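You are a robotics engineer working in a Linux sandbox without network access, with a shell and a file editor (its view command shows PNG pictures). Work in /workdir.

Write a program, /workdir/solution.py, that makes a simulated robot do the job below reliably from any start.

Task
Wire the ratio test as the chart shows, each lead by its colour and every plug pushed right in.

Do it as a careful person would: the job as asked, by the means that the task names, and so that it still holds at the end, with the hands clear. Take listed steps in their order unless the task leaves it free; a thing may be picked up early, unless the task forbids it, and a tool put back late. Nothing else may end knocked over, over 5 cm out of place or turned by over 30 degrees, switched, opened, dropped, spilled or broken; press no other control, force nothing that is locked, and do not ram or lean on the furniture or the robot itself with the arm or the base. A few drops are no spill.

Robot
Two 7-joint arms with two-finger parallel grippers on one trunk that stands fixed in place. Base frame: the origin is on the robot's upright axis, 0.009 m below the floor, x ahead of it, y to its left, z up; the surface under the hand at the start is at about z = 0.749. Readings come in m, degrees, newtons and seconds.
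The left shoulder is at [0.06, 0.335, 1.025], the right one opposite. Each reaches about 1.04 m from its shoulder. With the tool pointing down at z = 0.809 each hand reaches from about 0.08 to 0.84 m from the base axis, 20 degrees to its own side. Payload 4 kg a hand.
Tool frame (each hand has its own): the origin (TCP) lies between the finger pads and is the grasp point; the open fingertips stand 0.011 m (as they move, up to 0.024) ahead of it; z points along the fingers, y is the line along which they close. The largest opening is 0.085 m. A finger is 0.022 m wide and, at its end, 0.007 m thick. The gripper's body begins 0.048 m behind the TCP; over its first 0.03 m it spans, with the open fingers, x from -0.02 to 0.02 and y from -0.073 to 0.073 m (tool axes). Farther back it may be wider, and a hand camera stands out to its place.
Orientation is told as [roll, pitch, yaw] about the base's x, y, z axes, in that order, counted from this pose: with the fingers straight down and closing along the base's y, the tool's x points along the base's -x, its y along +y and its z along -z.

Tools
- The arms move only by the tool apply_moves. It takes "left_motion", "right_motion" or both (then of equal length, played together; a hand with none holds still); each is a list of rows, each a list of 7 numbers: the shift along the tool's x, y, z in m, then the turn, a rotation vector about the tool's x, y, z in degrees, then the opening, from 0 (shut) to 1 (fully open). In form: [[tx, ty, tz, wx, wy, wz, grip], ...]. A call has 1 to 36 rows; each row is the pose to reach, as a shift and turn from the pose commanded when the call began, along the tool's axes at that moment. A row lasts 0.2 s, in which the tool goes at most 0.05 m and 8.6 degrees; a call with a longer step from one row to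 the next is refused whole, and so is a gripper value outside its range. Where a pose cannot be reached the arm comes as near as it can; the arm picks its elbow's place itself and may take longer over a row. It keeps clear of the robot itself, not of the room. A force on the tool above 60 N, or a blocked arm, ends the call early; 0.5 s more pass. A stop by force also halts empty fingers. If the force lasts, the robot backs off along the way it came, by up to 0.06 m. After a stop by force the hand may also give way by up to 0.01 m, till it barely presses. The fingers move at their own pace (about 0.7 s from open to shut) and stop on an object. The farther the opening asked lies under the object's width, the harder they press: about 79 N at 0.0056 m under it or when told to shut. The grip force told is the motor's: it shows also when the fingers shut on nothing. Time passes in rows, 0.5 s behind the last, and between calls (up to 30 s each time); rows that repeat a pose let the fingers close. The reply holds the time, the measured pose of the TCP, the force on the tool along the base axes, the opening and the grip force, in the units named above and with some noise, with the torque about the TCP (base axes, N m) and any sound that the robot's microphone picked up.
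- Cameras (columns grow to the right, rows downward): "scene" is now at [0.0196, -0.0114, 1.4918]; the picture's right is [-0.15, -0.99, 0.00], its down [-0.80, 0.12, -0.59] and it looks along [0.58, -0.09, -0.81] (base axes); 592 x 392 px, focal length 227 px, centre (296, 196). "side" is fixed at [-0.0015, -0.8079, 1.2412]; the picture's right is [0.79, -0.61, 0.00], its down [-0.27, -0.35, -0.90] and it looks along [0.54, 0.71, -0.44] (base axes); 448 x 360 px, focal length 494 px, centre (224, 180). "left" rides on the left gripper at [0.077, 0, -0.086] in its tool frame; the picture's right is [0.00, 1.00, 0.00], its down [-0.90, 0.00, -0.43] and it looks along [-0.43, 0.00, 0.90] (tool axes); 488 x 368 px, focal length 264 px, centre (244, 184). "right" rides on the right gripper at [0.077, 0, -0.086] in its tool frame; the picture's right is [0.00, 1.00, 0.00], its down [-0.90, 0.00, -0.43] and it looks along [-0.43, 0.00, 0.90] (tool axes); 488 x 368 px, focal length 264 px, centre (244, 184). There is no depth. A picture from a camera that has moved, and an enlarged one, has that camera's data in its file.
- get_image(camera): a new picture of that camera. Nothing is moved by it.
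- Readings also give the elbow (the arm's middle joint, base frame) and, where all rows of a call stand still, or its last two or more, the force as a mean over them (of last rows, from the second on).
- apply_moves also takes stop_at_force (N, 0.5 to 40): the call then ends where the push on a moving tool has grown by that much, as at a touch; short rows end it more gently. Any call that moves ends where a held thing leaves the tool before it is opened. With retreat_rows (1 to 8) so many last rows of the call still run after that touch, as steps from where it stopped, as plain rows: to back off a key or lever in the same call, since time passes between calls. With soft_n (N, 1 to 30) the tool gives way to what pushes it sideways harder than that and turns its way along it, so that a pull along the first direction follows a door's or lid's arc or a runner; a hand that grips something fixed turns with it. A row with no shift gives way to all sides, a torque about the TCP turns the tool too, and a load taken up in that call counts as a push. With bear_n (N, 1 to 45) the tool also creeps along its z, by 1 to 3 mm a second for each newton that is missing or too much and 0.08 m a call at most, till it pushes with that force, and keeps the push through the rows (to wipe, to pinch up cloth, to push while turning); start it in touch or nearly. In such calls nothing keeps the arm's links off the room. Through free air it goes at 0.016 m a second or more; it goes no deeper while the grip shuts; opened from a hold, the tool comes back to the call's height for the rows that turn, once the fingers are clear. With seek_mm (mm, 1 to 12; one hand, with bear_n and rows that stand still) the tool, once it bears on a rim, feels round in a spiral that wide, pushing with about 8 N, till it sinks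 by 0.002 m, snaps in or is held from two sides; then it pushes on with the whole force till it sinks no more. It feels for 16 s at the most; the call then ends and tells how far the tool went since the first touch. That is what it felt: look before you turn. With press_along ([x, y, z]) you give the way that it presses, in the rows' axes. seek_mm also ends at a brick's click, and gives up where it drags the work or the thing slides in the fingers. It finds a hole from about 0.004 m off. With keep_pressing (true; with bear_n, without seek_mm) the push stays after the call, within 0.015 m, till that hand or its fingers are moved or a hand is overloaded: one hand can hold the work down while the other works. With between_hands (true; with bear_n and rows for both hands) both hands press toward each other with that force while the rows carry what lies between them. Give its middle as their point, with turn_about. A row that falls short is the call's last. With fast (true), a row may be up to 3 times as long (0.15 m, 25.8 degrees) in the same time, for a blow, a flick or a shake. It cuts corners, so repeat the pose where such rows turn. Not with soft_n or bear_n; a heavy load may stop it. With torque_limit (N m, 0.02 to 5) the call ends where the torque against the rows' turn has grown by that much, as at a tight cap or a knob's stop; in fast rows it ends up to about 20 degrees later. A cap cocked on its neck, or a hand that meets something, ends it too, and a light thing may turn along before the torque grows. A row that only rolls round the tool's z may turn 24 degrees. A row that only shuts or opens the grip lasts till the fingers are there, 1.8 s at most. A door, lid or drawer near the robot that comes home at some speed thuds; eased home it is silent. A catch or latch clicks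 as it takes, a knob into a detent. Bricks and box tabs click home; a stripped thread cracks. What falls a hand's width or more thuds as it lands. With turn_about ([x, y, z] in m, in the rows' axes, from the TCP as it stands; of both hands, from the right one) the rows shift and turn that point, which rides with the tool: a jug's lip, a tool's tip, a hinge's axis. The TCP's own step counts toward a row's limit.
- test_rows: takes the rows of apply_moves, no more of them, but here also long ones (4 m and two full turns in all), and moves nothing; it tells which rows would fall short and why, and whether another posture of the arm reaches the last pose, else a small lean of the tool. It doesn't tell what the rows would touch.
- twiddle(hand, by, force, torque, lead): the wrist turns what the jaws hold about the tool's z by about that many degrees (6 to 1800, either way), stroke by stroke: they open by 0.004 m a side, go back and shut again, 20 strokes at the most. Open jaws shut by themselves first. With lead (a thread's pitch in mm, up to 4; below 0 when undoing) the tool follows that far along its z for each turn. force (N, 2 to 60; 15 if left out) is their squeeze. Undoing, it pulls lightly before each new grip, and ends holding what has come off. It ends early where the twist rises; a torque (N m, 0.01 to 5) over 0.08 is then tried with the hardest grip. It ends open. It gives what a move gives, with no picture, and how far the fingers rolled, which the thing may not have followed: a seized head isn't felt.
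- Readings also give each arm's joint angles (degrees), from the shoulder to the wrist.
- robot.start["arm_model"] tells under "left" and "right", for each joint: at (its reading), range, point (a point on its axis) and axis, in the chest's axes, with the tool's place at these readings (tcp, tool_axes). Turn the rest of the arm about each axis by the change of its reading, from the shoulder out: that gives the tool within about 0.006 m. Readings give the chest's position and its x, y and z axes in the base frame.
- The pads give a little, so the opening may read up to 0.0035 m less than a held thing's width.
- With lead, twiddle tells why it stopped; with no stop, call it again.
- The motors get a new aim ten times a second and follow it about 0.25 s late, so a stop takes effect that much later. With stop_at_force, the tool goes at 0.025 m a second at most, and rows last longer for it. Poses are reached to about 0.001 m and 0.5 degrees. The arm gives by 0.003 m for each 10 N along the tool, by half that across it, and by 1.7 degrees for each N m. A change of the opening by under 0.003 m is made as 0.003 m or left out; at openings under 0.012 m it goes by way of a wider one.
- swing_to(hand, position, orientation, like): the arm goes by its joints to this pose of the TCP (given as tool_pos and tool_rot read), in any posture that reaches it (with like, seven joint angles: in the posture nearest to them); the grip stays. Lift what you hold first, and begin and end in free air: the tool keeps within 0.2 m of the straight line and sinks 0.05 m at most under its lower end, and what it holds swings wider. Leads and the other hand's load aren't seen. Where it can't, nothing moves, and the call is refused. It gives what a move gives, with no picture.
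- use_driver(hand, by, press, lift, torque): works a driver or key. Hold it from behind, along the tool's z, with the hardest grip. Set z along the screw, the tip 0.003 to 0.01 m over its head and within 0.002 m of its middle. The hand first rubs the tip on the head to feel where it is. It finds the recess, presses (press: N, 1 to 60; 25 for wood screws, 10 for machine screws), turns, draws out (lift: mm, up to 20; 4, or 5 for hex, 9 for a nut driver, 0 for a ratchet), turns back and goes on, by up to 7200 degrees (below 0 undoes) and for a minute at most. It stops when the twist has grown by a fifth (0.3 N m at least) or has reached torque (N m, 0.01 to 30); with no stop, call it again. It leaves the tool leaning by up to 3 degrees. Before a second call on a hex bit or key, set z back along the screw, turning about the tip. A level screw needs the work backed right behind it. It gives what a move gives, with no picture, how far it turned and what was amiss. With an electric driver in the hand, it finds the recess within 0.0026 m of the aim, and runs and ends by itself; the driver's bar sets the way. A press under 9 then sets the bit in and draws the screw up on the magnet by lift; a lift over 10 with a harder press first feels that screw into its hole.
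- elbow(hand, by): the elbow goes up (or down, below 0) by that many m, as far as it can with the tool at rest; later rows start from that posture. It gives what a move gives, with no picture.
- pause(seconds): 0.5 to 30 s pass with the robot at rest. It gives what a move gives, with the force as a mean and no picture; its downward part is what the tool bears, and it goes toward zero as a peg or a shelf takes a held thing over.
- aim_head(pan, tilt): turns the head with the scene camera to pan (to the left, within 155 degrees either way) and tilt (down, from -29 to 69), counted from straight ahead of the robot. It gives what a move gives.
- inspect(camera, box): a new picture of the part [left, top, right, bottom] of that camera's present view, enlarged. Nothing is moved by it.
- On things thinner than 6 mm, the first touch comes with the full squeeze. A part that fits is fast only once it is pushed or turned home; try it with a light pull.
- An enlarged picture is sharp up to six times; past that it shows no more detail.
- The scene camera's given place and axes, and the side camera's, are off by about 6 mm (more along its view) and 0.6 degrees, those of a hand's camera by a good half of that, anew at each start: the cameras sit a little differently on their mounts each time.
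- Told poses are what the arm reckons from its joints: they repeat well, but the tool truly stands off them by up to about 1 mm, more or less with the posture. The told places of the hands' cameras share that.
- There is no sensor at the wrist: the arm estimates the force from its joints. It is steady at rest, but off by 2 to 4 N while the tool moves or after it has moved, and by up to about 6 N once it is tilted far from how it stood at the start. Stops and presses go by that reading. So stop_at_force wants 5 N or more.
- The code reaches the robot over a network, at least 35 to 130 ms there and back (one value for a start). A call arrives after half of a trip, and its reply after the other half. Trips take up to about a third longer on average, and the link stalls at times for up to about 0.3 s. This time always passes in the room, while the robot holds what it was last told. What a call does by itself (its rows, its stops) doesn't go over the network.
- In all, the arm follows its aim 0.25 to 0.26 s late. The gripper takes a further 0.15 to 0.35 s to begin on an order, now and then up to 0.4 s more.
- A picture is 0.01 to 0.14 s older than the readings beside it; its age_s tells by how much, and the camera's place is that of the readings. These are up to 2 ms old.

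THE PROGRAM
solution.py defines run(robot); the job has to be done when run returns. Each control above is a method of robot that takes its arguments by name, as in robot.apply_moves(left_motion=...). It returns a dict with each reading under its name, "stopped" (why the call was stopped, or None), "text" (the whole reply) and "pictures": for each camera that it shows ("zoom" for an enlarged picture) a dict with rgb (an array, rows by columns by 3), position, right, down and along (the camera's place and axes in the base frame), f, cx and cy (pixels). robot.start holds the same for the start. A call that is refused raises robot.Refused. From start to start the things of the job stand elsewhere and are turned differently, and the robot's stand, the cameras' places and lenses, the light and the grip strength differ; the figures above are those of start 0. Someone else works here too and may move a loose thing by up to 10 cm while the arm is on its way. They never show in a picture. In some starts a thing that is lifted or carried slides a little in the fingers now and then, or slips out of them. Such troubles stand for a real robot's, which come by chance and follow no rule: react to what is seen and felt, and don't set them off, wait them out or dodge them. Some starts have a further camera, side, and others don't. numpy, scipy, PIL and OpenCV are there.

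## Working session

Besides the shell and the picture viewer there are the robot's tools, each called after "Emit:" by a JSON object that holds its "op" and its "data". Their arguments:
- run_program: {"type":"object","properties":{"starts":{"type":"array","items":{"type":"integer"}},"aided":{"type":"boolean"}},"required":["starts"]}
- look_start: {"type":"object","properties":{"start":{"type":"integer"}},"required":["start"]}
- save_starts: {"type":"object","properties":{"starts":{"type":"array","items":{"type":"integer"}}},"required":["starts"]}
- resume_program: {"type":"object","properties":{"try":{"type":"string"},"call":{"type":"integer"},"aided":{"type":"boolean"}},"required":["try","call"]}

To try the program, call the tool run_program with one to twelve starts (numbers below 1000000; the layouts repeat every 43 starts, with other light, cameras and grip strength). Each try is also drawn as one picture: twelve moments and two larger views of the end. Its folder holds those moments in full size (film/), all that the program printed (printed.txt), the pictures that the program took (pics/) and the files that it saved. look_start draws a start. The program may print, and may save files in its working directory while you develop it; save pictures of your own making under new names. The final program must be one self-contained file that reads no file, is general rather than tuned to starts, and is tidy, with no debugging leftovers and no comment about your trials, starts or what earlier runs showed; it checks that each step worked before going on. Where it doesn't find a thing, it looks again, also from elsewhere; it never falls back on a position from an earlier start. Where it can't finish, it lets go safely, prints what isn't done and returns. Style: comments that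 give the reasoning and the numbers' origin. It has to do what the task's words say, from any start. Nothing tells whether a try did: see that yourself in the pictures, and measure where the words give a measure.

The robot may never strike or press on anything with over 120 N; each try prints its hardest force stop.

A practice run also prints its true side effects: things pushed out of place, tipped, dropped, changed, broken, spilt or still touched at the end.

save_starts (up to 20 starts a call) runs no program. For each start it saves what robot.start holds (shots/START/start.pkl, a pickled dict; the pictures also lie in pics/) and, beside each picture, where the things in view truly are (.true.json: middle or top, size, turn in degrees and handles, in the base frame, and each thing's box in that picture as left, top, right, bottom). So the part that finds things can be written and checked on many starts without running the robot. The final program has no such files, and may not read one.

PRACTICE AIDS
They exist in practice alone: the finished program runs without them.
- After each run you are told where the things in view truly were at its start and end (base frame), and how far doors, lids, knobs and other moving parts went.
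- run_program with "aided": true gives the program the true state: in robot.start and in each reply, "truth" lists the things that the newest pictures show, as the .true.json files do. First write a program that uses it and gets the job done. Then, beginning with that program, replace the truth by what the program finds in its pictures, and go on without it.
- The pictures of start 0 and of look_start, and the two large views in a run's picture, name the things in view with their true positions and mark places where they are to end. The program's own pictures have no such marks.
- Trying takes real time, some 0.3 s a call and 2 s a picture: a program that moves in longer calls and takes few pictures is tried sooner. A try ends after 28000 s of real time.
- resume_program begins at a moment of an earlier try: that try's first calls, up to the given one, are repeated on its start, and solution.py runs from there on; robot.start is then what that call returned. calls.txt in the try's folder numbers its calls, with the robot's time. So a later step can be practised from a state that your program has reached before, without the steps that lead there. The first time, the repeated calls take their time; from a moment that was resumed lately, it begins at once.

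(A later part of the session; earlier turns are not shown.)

View /workdir/v/m0.png

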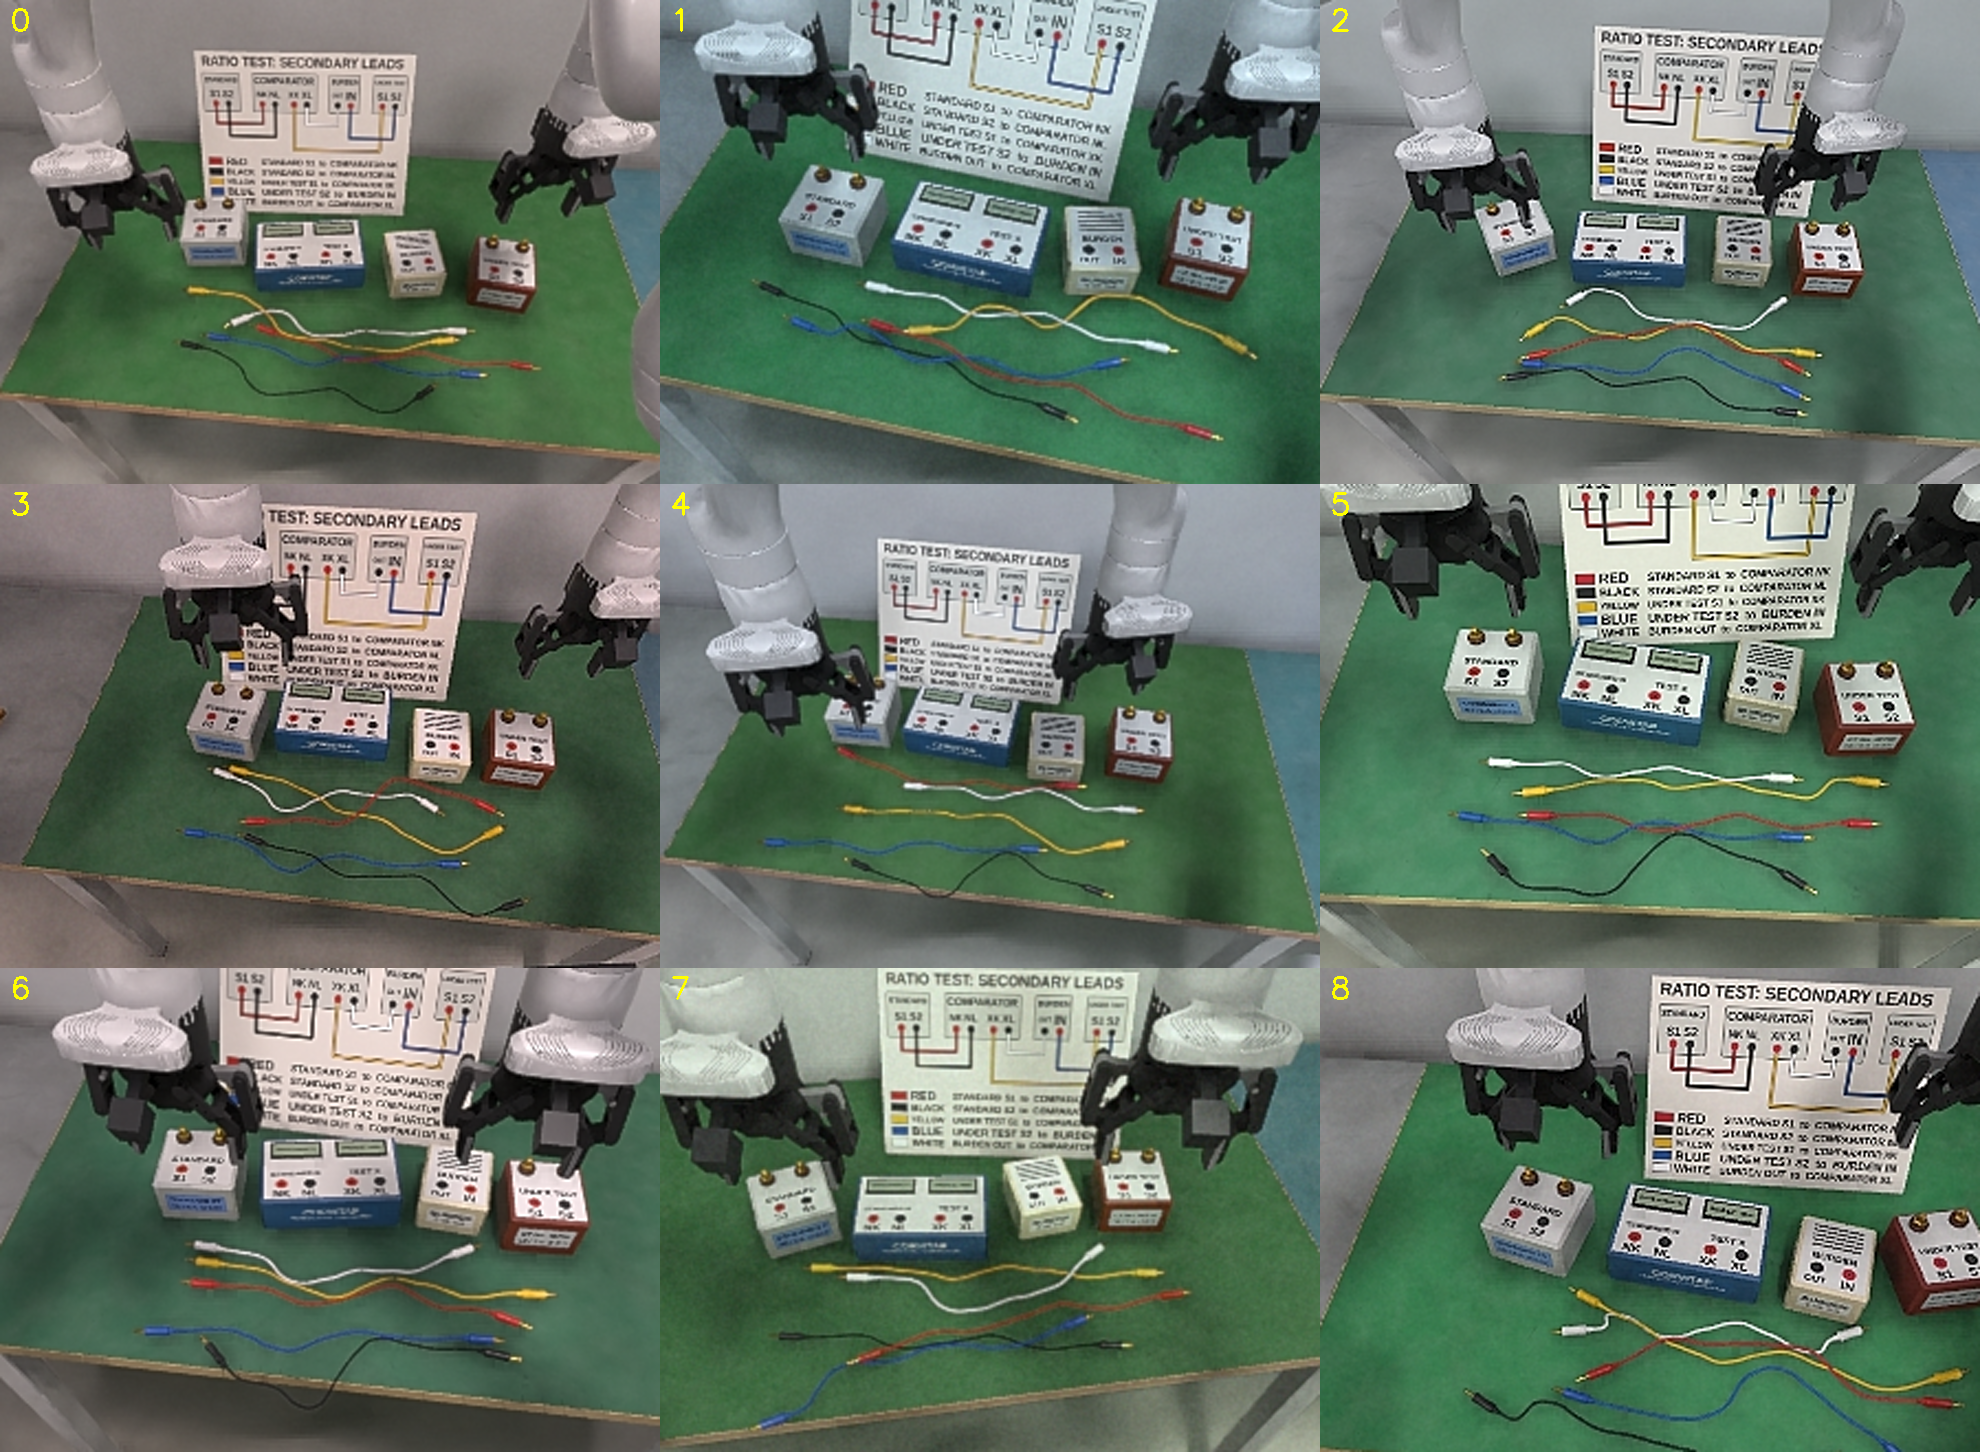

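View /workdir/v/m1.png

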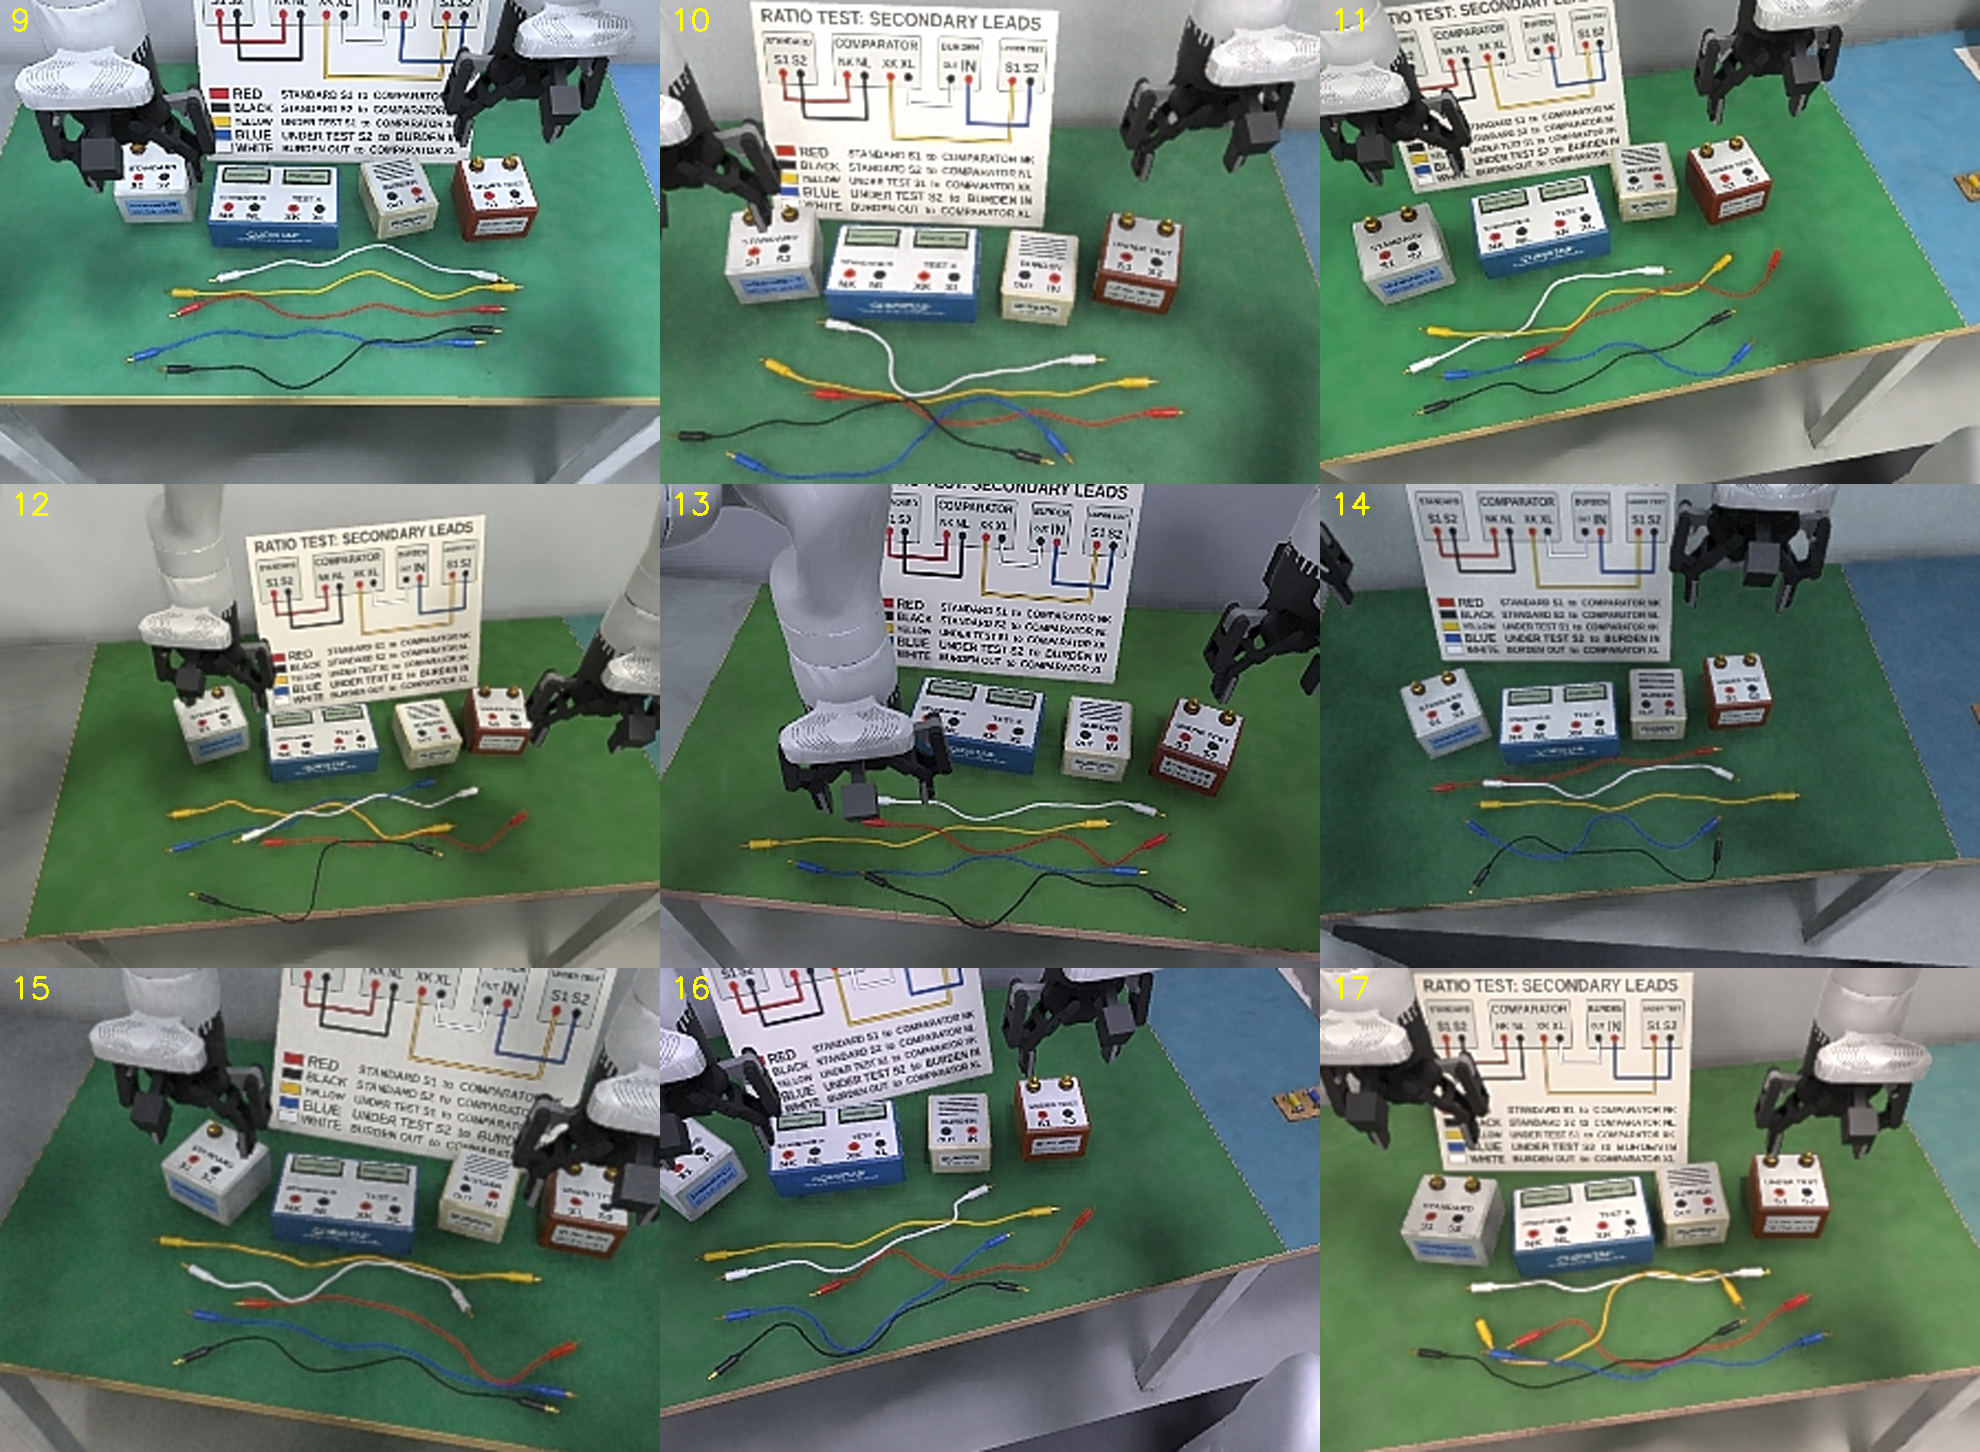

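View /workdir/v/m2.png

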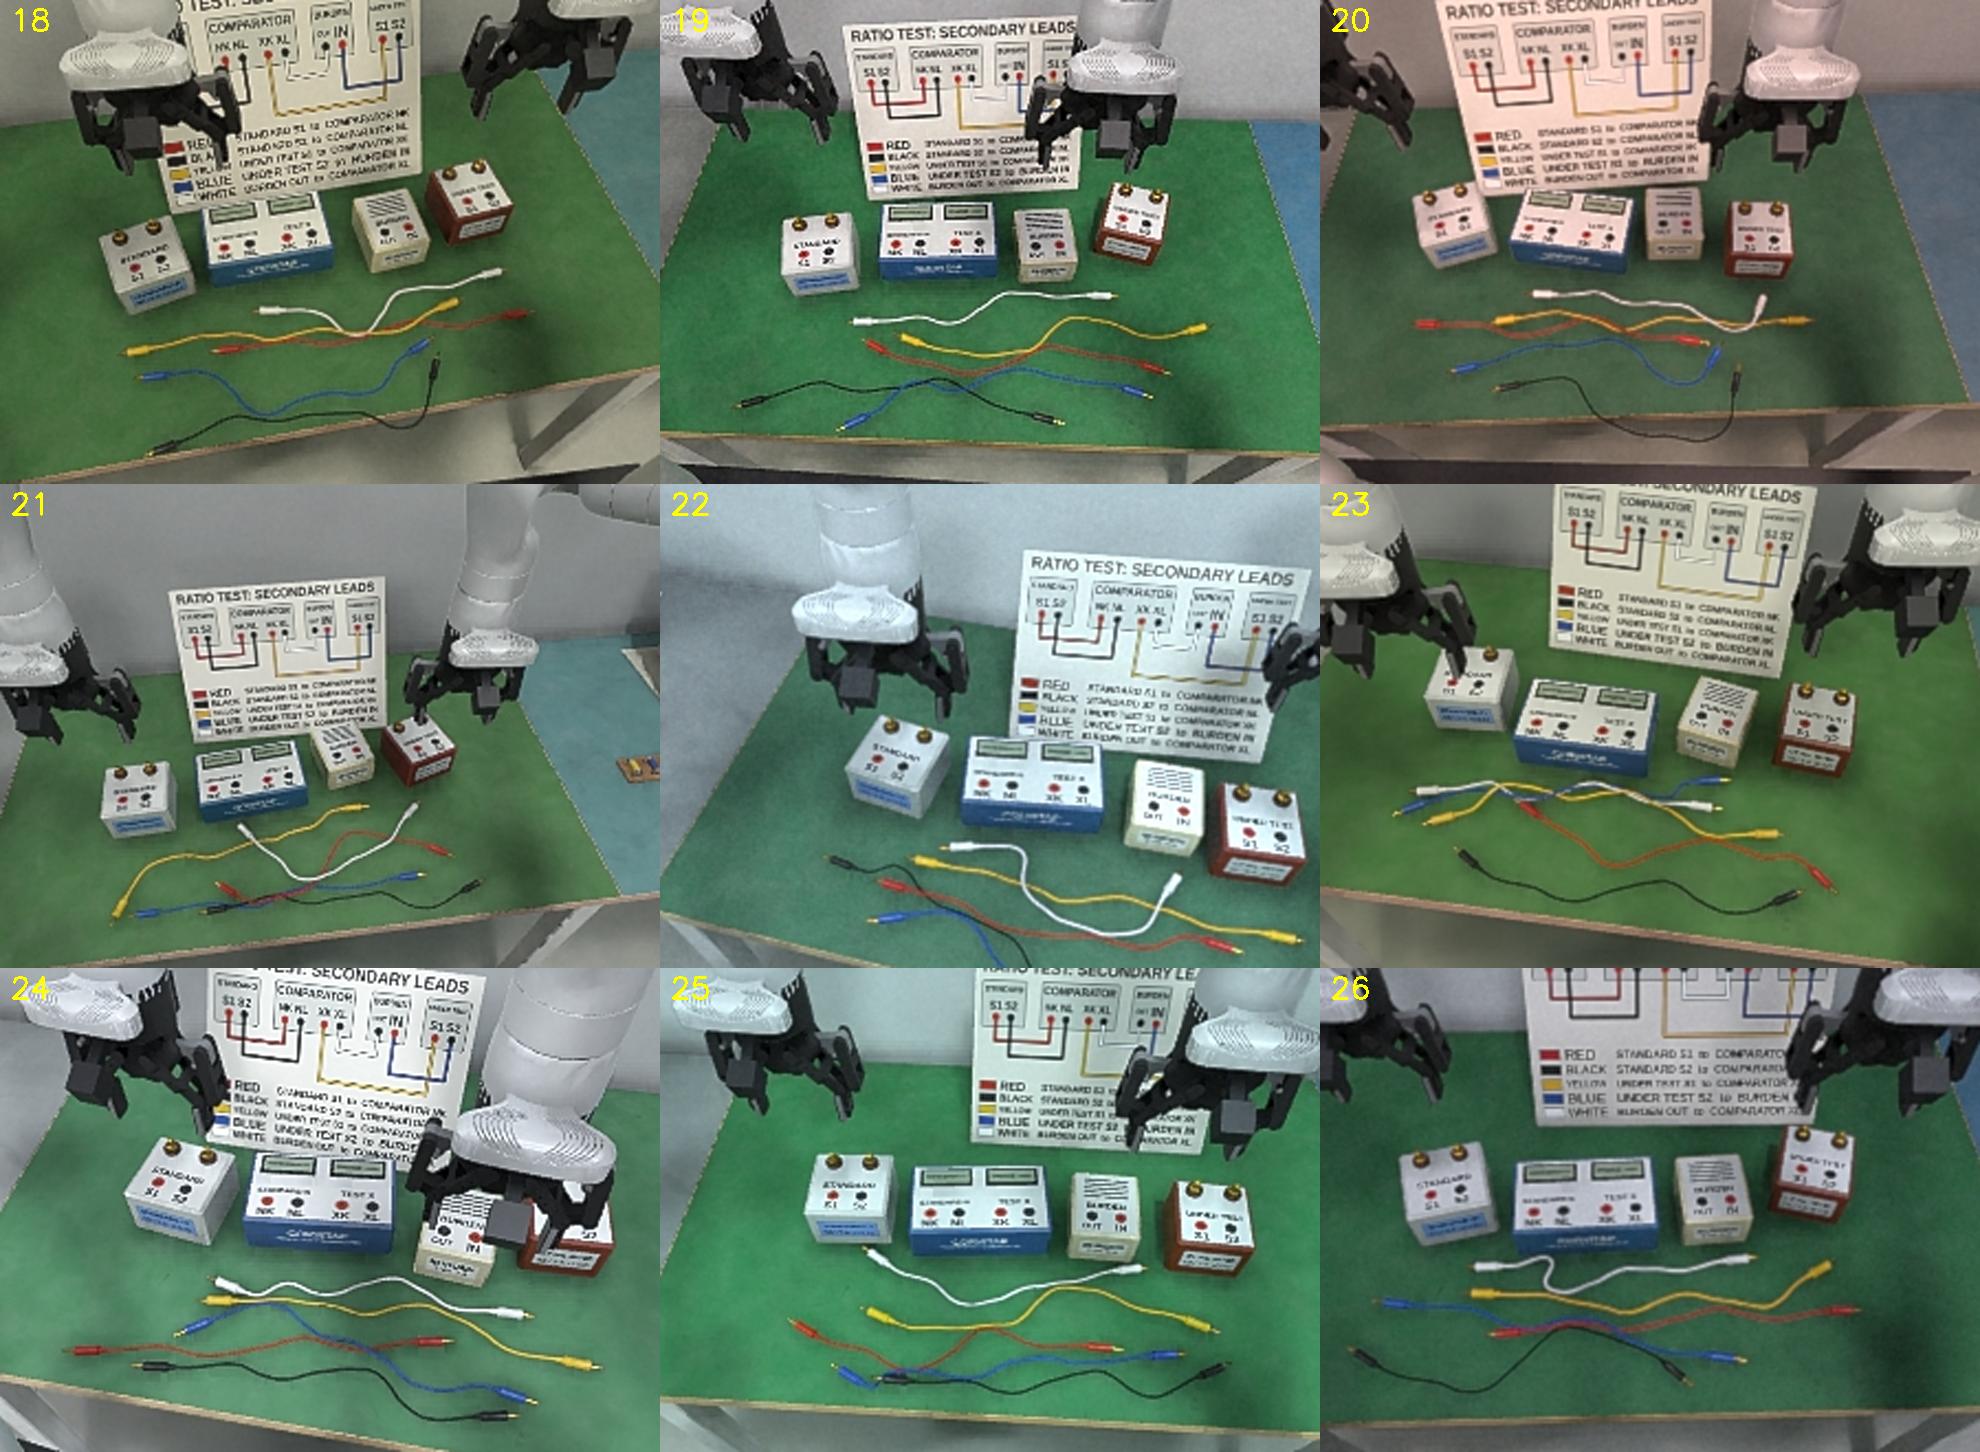

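```bash
cd /workdir; python3 -c "
import json,pickle,glob
names=set()
for s in range(30):
    d=pickle.load(open(f'shots/{s}/start.pkl','rb'))
    T={}
    for f in glob.glob(f'shots/{s}/pics/*.true.json'):
        for t in json.load(open(f))['things']:
            T[(t['name'],tuple(t.get('centre',t.get('top'))))]=t; names.add(t['name'])
    print(s,list(d['pictures']),[round(p['f']) for p in d['pictures'].values()],d['pictures']['scene']['rgb'].shape,d['pictures']['left']['rgb'].shape,d['pictures']['scene']['position'],d['left_tool_pos'],d['right_tool_pos'],d['head pan, tilt'],d['chest position'])
    print('   ',' '.join(f\"{k[0][:3]}{k[1][:2]}\" for k in T if 'plug' in k[0]))
    print('   ',[(t['centre'],t['size'],t['yaw']) for k,t in T.items() if 'transf' in k[0]],[ (t['size'],t['centre'][2]) for k,t in T.items() if 'red plug' in k[0]])
print(names)
"
```

```text
0 ['scene', 'right', 'left', 'side'] [227, 264, 264, 494] (392, 592, 3) (368, 488, 3) [ 0.0196 -0.0114  1.4918] [0.5208, 0.1562, 1.0267] [0.4904, -0.3762, 1.0215] [-8.6, 54.1] [-0.0001, -0.0001, 1.025]
    red(0.541, 0.013) red(0.398, -0.412) bla(0.529, 0.146) bla(0.377, -0.239) yel(0.649, 0.133) yel(0.468, -0.3) blu(0.537, 0.099) blu(0.396, -0.322) whi(0.566, 0.057) whi(0.483, -0.326)
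    [([0.572, -0.427, 0.798], [0.105, 0.115, 0.099], -111.0)] [([0.012, 0.012, 0.056], 0.755), ([0.012, 0.012, 0.056], 0.755)]
1 ['scene', 'right', 'left', 'side'] [285, 264, 264, 420] (392, 592, 3) (368, 488, 3) [0.017  0.0022 1.4879] [0.5098, 0.1884, 1.0357] [0.4947, -0.2242, 1.0367] [1.7, 57.1] [-0.0001, 0.0001, 1.0247]
    red(0.48, 0.152) red(0.334, -0.277) bla(0.539, 0.322) bla(0.355, -0.094) yel(0.474, 0.097) yel(0.464, -0.347) blu(0.48, 0.263) blu(0.432, -0.17) whi(0.547, 0.166) whi(0.459, -0.238)
    [] [([0.013, 0.013, 0.058], 0.741), ([0.013, 0.013, 0.058], 0.74)]
2 ['scene', 'right', 'left', 'side'] [233, 264, 264, 409] (392, 592, 3) (368, 488, 3) [ 0.0184 -0.0099  1.4901] [0.529, 0.1249, 1.015] [0.5059, -0.2913, 1.0076] [-7.6, 55.4] [0.0001, -0.0001, 1.0247]
    red(0.482, 0.111) red(0.4, -0.31) bla(0.446, 0.145) bla(0.324, -0.277) yel(0.529, 0.115) yel(0.423, -0.339) blu(0.467, 0.119) blu(0.357, -0.294) whi(0.588, 0.042) whi(0.53, -0.324)
    [] [([0.013, 0.013, 0.057], 0.747), ([0.013, 0.013, 0.057], 0.747)]
3 ['scene', 'right', 'left', 'side'] [223, 264, 264, 441] (392, 592, 3) (368, 488, 3) [ 0.0138 -0.0034  1.4846] [0.4541, 0.0713, 1.0823] [0.4974, -0.3407, 1.0022] [-2.8, 59.7] [-0.0001, 0.0, 1.0247]
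    red(0.427, 0.104) red(0.436, -0.305) bla(0.393, 0.105) bla(0.26, -0.31) yel(0.536, 0.138) yel(0.388, -0.307) blu(0.409, 0.208) blu(0.332, -0.224) whi(0.53, 0.166) whi(0.442, -0.207)
    [([0.533, -0.368, 0.782], [0.108, 0.118, 0.102], -103.0)] [([0.013, 0.013, 0.058], 0.737), ([0.013, 0.013, 0.058], 0.737)]
4 ['scene', 'right', 'left', 'side'] [222, 264, 264, 414] (392, 592, 3) (368, 488, 3) [ 0.0179 -0.0098  1.4896] [0.438, 0.1386, 1.0753] [0.492, -0.2304, 1.0313] [-7.6, 55.8] [0.0, -0.0, 1.0247]
    red(0.68, 0.19) red(0.536, -0.237) bla(0.422, 0.161) bla(0.32, -0.229) yel(0.538, 0.174) yel(0.401, -0.287) blu(0.486, 0.31) blu(0.411, -0.138) whi(0.576, 0.062) whi(0.468, -0.33)
    [] [([0.013, 0.013, 0.059], 0.748), ([0.013, 0.013, 0.059], 0.748)]
5 ['scene', 'right', 'left', 'side'] [276, 264, 264, 494] (392, 592, 3) (368, 488, 3) [ 0.0121 -0.003   1.4829] [0.4406, 0.1303, 1.1045] [0.4569, -0.2946, 1.0768] [-2.6, 61.1] [-0.0001, -0.0, 1.0249]
    red(0.416, 0.113) red(0.385, -0.337) bla(0.346, 0.165) bla(0.303, -0.232) yel(0.454, 0.121) yel(0.451, -0.364) blu(0.418, 0.207) blu(0.368, -0.239) whi(0.505, 0.172) whi(0.462, -0.241)
    [([0.556, -0.363, 0.793], [0.11, 0.12, 0.104], -91.0)] [([0.013, 0.013, 0.059], 0.748), ([0.013, 0.013, 0.059], 0.748)]
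6 ['scene', 'right', 'left', 'side'] [278, 264, 264, 432] (392, 592, 3) (368, 488, 3) [0.0167 0.012  1.4886] [0.4134, 0.1999, 1.0753] [0.4483, -0.1019, 1.0751] [9.3, 56.5] [-0.0001, -0.0001, 1.0249]
    red(0.469, 0.261) red(0.48, -0.181) bla(0.366, 0.214) bla(0.422, -0.167) yel(0.507, 0.264) yel(0.529, -0.218) blu(0.383, 0.302) blu(0.443, -0.145) whi(0.535, 0.274) whi(0.59, -0.114)
    [] [([0.013, 0.013, 0.059], 0.744), ([0.013, 0.013, 0.059], 0.744)]
7 ['scene', 'right', 'left', 'side'] [282, 264, 264, 403] (392, 592, 3) (368, 488, 3) [0.0191 0.0046 1.4904] [0.4132, 0.202, 1.095] [0.4407, -0.1312, 1.1128] [3.5, 55.2] [-0.0001, -0.0001, 1.0248]
    red(0.416, 0.177) red(0.547, -0.254) bla(0.444, 0.292) bla(0.456, -0.159) yel(0.563, 0.272) yel(0.583, -0.219) blu(0.317, 0.285) blu(0.492, -0.11) whi(0.55, 0.216) whi(0.621, -0.143)
    [] [([0.012, 0.012, 0.056], 0.75), ([0.012, 0.012, 0.056], 0.746)]
8 ['scene', 'right', 'left', 'side'] [290, 264, 264, 476] (392, 592, 3) (368, 488, 3) [0.0162 0.008  1.4875] [0.4376, 0.1416, 1.0552] [0.4923, -0.2291, 1.0421] [6.3, 57.4] [0.0, 0.0, 1.0248]
    red(0.349, 0.113) red(0.356, -0.31) bla(0.295, 0.248) bla(0.261, -0.166) yel(0.457, 0.145) yel(0.395, -0.326) blu(0.316, 0.137) blu(0.282, -0.255) whi(0.404, 0.155) whi(0.441, -0.208)
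    [] [([0.013, 0.013, 0.057], 0.744), ([0.013, 0.013, 0.057], 0.744)]
9 ['scene', 'right', 'left', 'side'] [275, 264, 264, 416] (392, 592, 3) (368, 488, 3) [ 0.0145 -0.0048  1.4854] [0.4393, 0.1372, 1.0559] [0.4912, -0.231, 1.0439] [-3.9, 59.1] [0.0002, -0.0, 1.0248]
    red(0.482, 0.158) red(0.457, -0.281) bla(0.387, 0.167) bla(0.423, -0.263) yel(0.512, 0.168) yel(0.493, -0.309) blu(0.412, 0.213) blu(0.404, -0.234) whi(0.537, 0.102) whi(0.514, -0.289)
    [([0.637, -0.311, 0.788], [0.102, 0.111, 0.096], -88.0)] [([0.012, 0.012, 0.055], 0.746), ([0.012, 0.012, 0.055], 0.746)]
10 ['scene', 'right', 'left', 'side'] [286, 264, 264, 442] (392, 592, 3) (368, 488, 3) [ 0.018  -0.0108  1.4898] [0.4296, 0.1661, 1.0904] [0.4626, -0.2854, 1.0704] [-8.3, 55.6] [0.0001, -0.0002, 1.0246]
    red(0.438, 0.132) red(0.346, -0.307) bla(0.403, 0.303) bla(0.311, -0.121) yel(0.49, 0.198) yel(0.395, -0.283) blu(0.358, 0.231) blu(0.321, -0.158) whi(0.549, 0.117) whi(0.44, -0.222)
    [([0.569, -0.327, 0.796], [0.109, 0.119, 0.103], -112.0)] [([0.013, 0.013, 0.058], 0.751), ([0.013, 0.013, 0.058], 0.751)]
11 ['scene', 'right', 'left', 'side'] [245, 264, 264, 454] (392, 592, 3) (368, 488, 3) [ 0.0124 -0.012   1.4841] [0.5173, 0.1665, 1.0127] [0.4929, -0.2285, 1.0644] [-9.9, 60.2] [-0.0, -0.0, 1.0248]
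    red(0.389, 0.084) red(0.499, -0.324) bla(0.328, 0.228) bla(0.405, -0.211) yel(0.452, 0.225) yel(0.506, -0.238) blu(0.374, 0.2) blu(0.341, -0.227) whi(0.397, 0.249) whi(0.506, -0.125)
    [([0.581, 0.265, 0.797], [0.117, 0.117, 0.102], -77.0)] [([0.013, 0.013, 0.058], 0.752), ([0.013, 0.013, 0.058], 0.752)]
12 ['scene', 'right', 'left', 'side'] [228, 264, 264, 456] (392, 592, 3) (368, 488, 3) [0.0189 0.0068 1.4903] [0.51, 0.186, 1.0108] [0.4776, -0.2606, 1.0237] [5.2, 55.3] [0.0001, 0.0, 1.0247]
    red(0.451, 0.131) red(0.546, -0.288) bla(0.34, 0.216) bla(0.464, -0.127) yel(0.49, 0.299) yel(0.51, -0.155) blu(0.425, 0.28) blu(0.604, -0.13) whi(0.459, 0.17) whi(0.593, -0.206)
    [([0.675, 0.278, 0.794], [0.113, 0.113, 0.098], -62.0)] [([0.012, 0.012, 0.055], 0.751), ([0.012, 0.012, 0.055], 0.751)]
13 ['scene', 'right', 'left', 'side'] [276, 264, 264, 402] (392, 592, 3) (368, 488, 3) [ 0.0191 -0.0104  1.491 ] [0.3738, 0.0438, 1.0248] [0.4178, -0.3478, 1.0755] [-7.9, 54.7] [0.0001, 0.0002, 1.0248]
    red(0.535, 0.083) red(0.447, -0.325) bla(0.44, 0.083) bla(0.352, -0.309) yel(0.518, 0.244) yel(0.487, -0.248) blu(0.472, 0.175) blu(0.403, -0.269) whi(0.573, 0.073) whi(0.5, -0.327)
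    [([0.584, -0.422, 0.793], [0.106, 0.116, 0.1], -123.0)] [([0.013, 0.013, 0.057], 0.749), ([0.013, 0.013, 0.057], 0.75)]
14 ['scene', 'right', 'left', 'side'] [230, 264, 264, 452] (392, 592, 3) (368, 488, 3) [0.0104 0.0046 1.4815] [0.5008, 0.4546, 1.0353] [0.455, -0.0651, 1.1037] [4.0, 62.4] [-0.0001, -0.0001, 1.0245]
    red(0.397, 0.362) red(0.501, -0.077) bla(0.245, 0.267) bla(0.319, -0.094) yel(0.372, 0.279) yel(0.42, -0.209) blu(0.33, 0.293) blu(0.36, -0.084) whi(0.412, 0.283) whi(0.455, -0.109)
    [([0.526, 0.375, 0.784], [0.111, 0.111, 0.096], -61.0)] [([0.012, 0.012, 0.055], 0.742), ([0.012, 0.012, 0.055], 0.742)]
15 ['scene', 'right', 'left', 'side'] [304, 264, 264, 428] (392, 592, 3) (368, 488, 3) [0.0169 0.0167 1.4898] [0.4828, 0.2498, 1.022] [0.4436, -0.1196, 1.0652] [12.9, 55.6] [-0.0001, -0.0, 1.0249]
    red(0.465, 0.215) red(0.491, -0.189) bla(0.372, 0.265) bla(0.405, -0.158) yel(0.538, 0.359) yel(0.591, -0.129) blu(0.432, 0.272) blu(0.428, -0.179) whi(0.497, 0.302) whi(0.532, -0.055)
    [([0.653, 0.321, 0.797], [0.112, 0.112, 0.097], -109.0)] [([0.012, 0.012, 0.055], 0.754), ([0.012, 0.012, 0.055], 0.754)]
16 ['scene', 'right', 'left', 'side'] [261, 264, 264, 468] (392, 592, 3) (368, 488, 3) [ 0.0086 -0.0166  1.4815] [0.4426, 0.1252, 1.0492] [0.484, -0.2478, 1.0437] [-14.4, 62.3] [0.0001, -0.0001, 1.0247]
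    red(0.435, 0.085) red(0.461, -0.31) bla(0.352, 0.233) bla(0.373, -0.166) yel(0.529, 0.238) yel(0.487, -0.251) blu(0.424, 0.214) blu(0.454, -0.171) whi(0.489, 0.211) whi(0.548, -0.167)
    [([0.634, -0.306, 0.796], [0.103, 0.112, 0.097], -99.0)] [([0.012, 0.012, 0.055], 0.754), ([0.012, 0.012, 0.055], 0.754)]
17 ['scene', 'right', 'left', 'side'] [268, 264, 264, 460] (392, 592, 3) (368, 488, 3) [1.730e-02 9.000e-04 1.488e+00] [0.4918, 0.2313, 1.0581] [0.5112, -0.1853, 1.0267] [0.7, 56.9] [-0.0001, -0.0, 1.0247]
    red(0.422, 0.174) red(0.489, -0.221) bla(0.4, 0.309) bla(0.445, -0.121) yel(0.438, 0.236) yel(0.498, -0.129) blu(0.396, 0.206) blu(0.427, -0.236) whi(0.51, 0.252) whi(0.54, -0.161)
    [([0.664, -0.219, 0.787], [0.108, 0.118, 0.102], -90.0)] [([0.013, 0.013, 0.058], 0.743), ([0.013, 0.013, 0.058], 0.743)]
18 ['scene', 'right', 'left', 'side'] [254, 264, 264, 446] (392, 592, 3) (368, 488, 3) [ 0.0118 -0.0083  1.4831] [0.4512, 0.0869, 1.0727] [0.4665, -0.2784, 1.0932] [-7.0, 61.0] [0.0, -0.0001, 1.0247]
    red(0.399, 0.082) red(0.408, -0.369) bla(0.258, 0.174) bla(0.334, -0.221) yel(0.412, 0.215) yel(0.438, -0.268) blu(0.368, 0.191) blu(0.372, -0.208) whi(0.459, 0.016) whi(0.488, -0.352)
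    [([0.543, 0.19, 0.783], [0.112, 0.112, 0.097], -73.0)] [([0.012, 0.012, 0.055], 0.741), ([0.012, 0.012, 0.055], 0.741)]
19 ['scene', 'right', 'left', 'side'] [234, 264, 264, 424] (392, 592, 3) (368, 488, 3) [0.0125 0.0046 1.4834] [0.4723, 0.2687, 1.0738] [0.4524, -0.0816, 1.0711] [3.8, 60.7] [-0.0001, -0.0001, 1.0248]
    red(0.36, 0.2) red(0.348, -0.238) bla(0.255, 0.369) bla(0.257, -0.07) yel(0.375, 0.147) yel(0.423, -0.315) blu(0.234, 0.211) blu(0.308, -0.205) whi(0.402, 0.228) whi(0.476, -0.166)
    [([0.507, 0.306, 0.798], [0.112, 0.112, 0.097], -78.0)] [([0.012, 0.012, 0.055], 0.756), ([0.012, 0.012, 0.055], 0.756)]
20 ['scene', 'right', 'left', 'side'] [225, 264, 264, 416] (392, 592, 3) (368, 488, 3) [0.0104 0.0021 1.4813] [0.4378, 0.3222, 1.0934] [0.4437, -0.1203, 1.0591] [1.8, 62.5] [-0.0, -0.0001, 1.025]
    red(0.382, 0.376) red(0.359, -0.067) bla(0.275, 0.222) bla(0.292, -0.133) yel(0.391, 0.246) yel(0.398, -0.241) blu(0.304, 0.297) blu(0.333, -0.103) whi(0.442, 0.189) whi(0.431, -0.184)
    [([0.535, -0.18, 0.795], [0.104, 0.114, 0.099], -93.0)] [([0.012, 0.012, 0.056], 0.752), ([0.012, 0.012, 0.056], 0.752)]
21 ['scene', 'right', 'left', 'side'] [223, 264, 264, 441] (392, 592, 3) (368, 488, 3) [ 2.0900e-02 -1.4000e-03  1.4923e+00] [0.4657, 0.2814, 1.0467] [0.506, -0.1991, 1.0241] [-1.1, 53.7] [0.0001, -0.0002, 1.0249]
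    red(0.395, 0.151) red(0.458, -0.227) bla(0.356, 0.168) bla(0.388, -0.272) yel(0.361, 0.328) yel(0.559, -0.081) blu(0.353, 0.283) blu(0.409, -0.167) whi(0.515, 0.129) whi(0.551, -0.189)
    [([0.566, 0.319, 0.781], [0.114, 0.114, 0.099], -82.0)] [([0.012, 0.012, 0.056], 0.739), ([0.012, 0.012, 0.056], 0.738)]
22 ['scene', 'right', 'left', 'side'] [276, 264, 264, 486] (392, 592, 3) (368, 488, 3) [0.0196 0.0091 1.4914] [0.437, 0.1411, 1.0613] [0.5305, -0.3012, 1.025] [6.8, 54.4] [0.0001, 0.0001, 1.0249]
    red(0.401, 0.175) red(0.366, -0.271) bla(0.428, 0.257) bla(0.301, -0.149) yel(0.444, 0.137) yel(0.388, -0.354) blu(0.351, 0.169) blu(0.291, -0.227) whi(0.474, 0.091) whi(0.452, -0.213)
    [([0.525, -0.319, 0.789], [0.107, 0.116, 0.101], -93.0)] [([0.013, 0.013, 0.057], 0.745), ([0.013, 0.013, 0.057], 0.745)]
23 ['scene', 'right', 'left', 'side'] [284, 264, 264, 461] (392, 592, 3) (368, 488, 3) [ 0.0188 -0.      1.4899] [0.4929, 0.2286, 1.0394] [0.497, -0.2199, 1.0636] [0.0, 55.6] [0.0001, 0.0001, 1.0249]
    red(0.508, 0.155) red(0.395, -0.244) bla(0.43, 0.229) bla(0.371, -0.195) yel(0.491, 0.276) yel(0.466, -0.18) blu(0.51, 0.32) blu(0.557, -0.109) whi(0.539, 0.305) whi(0.511, -0.093)
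    [([0.624, -0.261, 0.794], [0.102, 0.111, 0.097], -105.0)] [([0.012, 0.012, 0.055], 0.752), ([0.012, 0.012, 0.055], 0.752)]
24 ['scene', 'right', 'left', 'side'] [282, 264, 264, 403] (392, 592, 3) (368, 488, 3) [0.0136 0.0209 1.4875] [0.4402, 0.3186, 1.0498] [0.3755, -0.0152, 1.0652] [16.7, 57.5] [0.0, 0.0, 1.0247]
    red(0.289, 0.43) red(0.429, -0.003) bla(0.294, 0.335) bla(0.35, -0.097) yel(0.409, 0.292) yel(0.45, -0.189) blu(0.362, 0.306) blu(0.383, -0.115) whi(0.437, 0.291) whi(0.501, -0.097)
    [([0.553, 0.394, 0.799], [0.12, 0.12, 0.104], -92.0)] [([0.013, 0.013, 0.059], 0.754), ([0.013, 0.013, 0.059], 0.754)]
25 ['scene', 'right', 'left', 'side'] [259, 264, 264, 403] (392, 592, 3) (368, 488, 3) [0.014  0.0076 1.4851] [0.4802, 0.2544, 1.049] [0.4375, -0.1427, 1.0799] [6.2, 59.3] [0.0001, 0.0001, 1.0247]
    red(0.353, 0.297) red(0.369, -0.124) bla(0.291, 0.157) bla(0.352, -0.276) yel(0.387, 0.199) yel(0.42, -0.262) blu(0.292, 0.219) blu(0.368, -0.213) whi(0.486, 0.22) whi(0.505, -0.168)
    [([0.566, 0.266, 0.801], [0.119, 0.119, 0.103], -85.0)] [([0.013, 0.013, 0.059], 0.756), ([0.013, 0.013, 0.059], 0.756)]
26 ['scene', 'right', 'left', 'side'] [275, 264, 264, 442] (392, 592, 3) (368, 488, 3) [1.0700e-02 1.0000e-04 1.4815e+00] [0.4767, 0.261, 1.0213] [0.4164, -0.1936, 1.0744] [0.0, 62.3] [0.0001, -0.0001, 1.0249]
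    red(0.328, 0.176) red(0.366, -0.274) bla(0.293, 0.353) bla(0.275, -0.047) yel(0.386, 0.215) yel(0.431, -0.254) blu(0.369, 0.33) blu(0.297, -0.111) whi(0.428, 0.216) whi(0.444, -0.139)
    [([0.526, 0.269, 0.789], [0.112, 0.112, 0.097], -75.0)] [([0.012, 0.012, 0.055], 0.746), ([0.012, 0.012, 0.055], 0.747)]
27 ['scene', 'right', 'left', 'side'] [302, 264, 264, 432] (392, 592, 3) (368, 488, 3) [ 1.9400e-02 -1.4000e-03  1.4905e+00] [0.4185, 0.1897, 1.0858] [0.4497, -0.0981, 1.0363] [-1.1, 55.1] [-0.0, -0.0, 1.0248]
    red(0.482, 0.267) red(0.495, -0.171) bla(0.411, 0.278) bla(0.381, -0.153) yel(0.544, 0.239) yel(0.522, -0.196) blu(0.443, 0.256) blu(0.437, -0.166) whi(0.545, 0.175) whi(0.589, -0.232)
    [] [([0.013, 0.013, 0.057], 0.748), ([0.013, 0.013, 0.057], 0.748)]
28 ['scene', 'right', 'left', 'side'] [273, 264, 264, 390] (392, 592, 3) (368, 488, 3) [ 0.0044 -0.0084  1.4767] [0.4593, 0.2923, 1.0714] [0.4347, -0.1498, 1.0596] [-7.9, 66.6] [-0.0001, 0.0001, 1.0246]
    red(0.407, 0.358) red(0.38, -0.092) bla(0.373, 0.348) bla(0.339, -0.061) yel(0.387, 0.258) yel(0.354, -0.191) blu(0.269, 0.226) blu(0.256, -0.193) whi(0.43, 0.249) whi(0.49, -0.121)
    [([0.574, 0.287, 0.783], [0.112, 0.112, 0.097], -73.0)] [([0.012, 0.012, 0.055], 0.74), ([0.012, 0.012, 0.055], 0.74)]
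29 ['scene', 'right', 'left', 'side'] [232, 264, 264, 483] (392, 592, 3) (368, 488, 3) [ 0.0192 -0.005   1.4905] [0.5111, 0.1851, 1.0161] [0.4219, -0.1837, 1.096] [-3.9, 55.1] [0.0001, 0.0002, 1.0249]
    red(0.448, 0.134) red(0.458, -0.299) bla(0.388, 0.208) bla(0.353, -0.23) yel(0.51, 0.15) yel(0.507, -0.337) blu(0.426, 0.304) blu(0.414, -0.149) whi(0.56, 0.183) whi(0.463, -0.174)
    [([0.662, 0.196, 0.781], [0.115, 0.115, 0.1], -94.0)] [([0.012, 0.012, 0.057], 0.737), ([0.012, 0.012, 0.057], 0.737)]
{'black lead', 'yellow lead', 'transformer under test', 'burden box', 'red lead', 'standard transformer', 'blue plug', 'yellow plug', 'red plug', 'white lead', 'black plug', 'white plug', 'comparator', 'blue lead'}
```

```bash
cd /workdir; cat > base.py <<'E'
import numpy as np, cv2, pickle, time
from scipy.spatial.transform import Rotation as Rot
R0=np.diag([-1.,1,-1])
def rpy2R(r): return Rot.from_euler('xyz',r,degrees=True).as_matrix()@R0
def R2rpy(R): return Rot.from_matrix(R@R0).as_euler('xyz',degrees=True)
class Bot:
    def __init__(s,robot):
        s.r=robot; s.last=robot.start; s.grip={h:min(1,s.last[h+'_opening']/0.085) if s.last[h+'_finger_force']<5 else 0 for h in('left','right')}; s.n=0
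    def upd(s,rep):
        if 'left_tool_pos' in rep: s.last=rep
        return rep
    def pose(s,h): return np.array(s.last[h+'_tool_pos']),rpy2R(s.last[h+'_tool_rot'])
    def rows(s,h,p,R,g,step=0.04,ang=8):
        p0,Ra=s.pose(h); d=Ra.T@(np.array(p)-p0); w=Rot.from_matrix(Ra.T@R).as_rotvec(degrees=True)
        n=max(1,int(np.ceil(max(np.linalg.norm(d)/step,np.linalg.norm(w)/ang))))
        return [[*map(float,d*k/n),*map(float,w*k/n),g] for k in range(1,n+1)]
    def move(s,h,p,R=None,g=None,step=0.04,hold=0,**kw):
        if R is None: R=s.pose(h)[1]
        if g is not None: s.grip[h]=g
        rows=s.rows(h,p,R,s.grip[h],step); rows+=[rows[-1]]*hold
        rep=s.upd(s.r.apply_moves(**{h+'_motion':rows},**kw))
        p1,R1=s.pose(h)
        print('move',h,np.round(p,4),'err',np.round((p1-p)*1000,1),round(np.degrees(Rot.from_matrix(R1.T@R).magnitude()),1),rep['stopped'],rep[h+'_ft_force'],rep[h+'_opening'],rep[h+'_finger_force'],rep[h+'_joint angles'],rep['time_s'])
        return rep
    def pic(s,cam,box=None,name=None):
        rep=s.r.get_image(camera=cam) if box is None else s.r.inspect(camera=cam,box=box)
        s.upd(rep)
        p=list(rep['pictures'].values())[0]; s.n+=1
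        pickle.dump(rep,open(f'{name or "p%02d"%s.n}.pkl','wb'))
        return p
E
cat base.py > solution.py; cat >> solution.py <<'E'
def run(robot):
    b=Bot(robot)
    print([m for m in dir(robot) if not m.startswith('_')])
    print(robot.start['truth'])
    rep=b.move('left',[0.45,0.45,1.05]); print({k:v for k,v in rep.items() if k!='pictures'},list(rep['pictures']))
    b.move('right',[0.40,-0.6,1.05])
    b.pic('scene')
    rep=robot.inspect(camera='scene',box=[220,60,410,250]); print({k:v for k,v in rep.items() if k not in('pictures','truth')},{k:(v if k!='rgb' else v.shape) for k,v in rep['pictures']['zoom'].items()})
    b.pic('scene',[230,65,345,155])
    b.pic('scene',[225,170,324,236])
    b.pic('scene',[305,170,404,236])
    b.move('left',[0.62,0.05,0.95],R0)
    b.pic('left')
    b.pic('left',[120,90,364,274])
    b.move('left',[0.54,0.1,0.83],R0)
    b.pic('left')
    b.pic('left',[120,90,364,274])
    b.pic('side')
    b.pic('side',[60,0,300,240])
E
```

```text
(no output)
```

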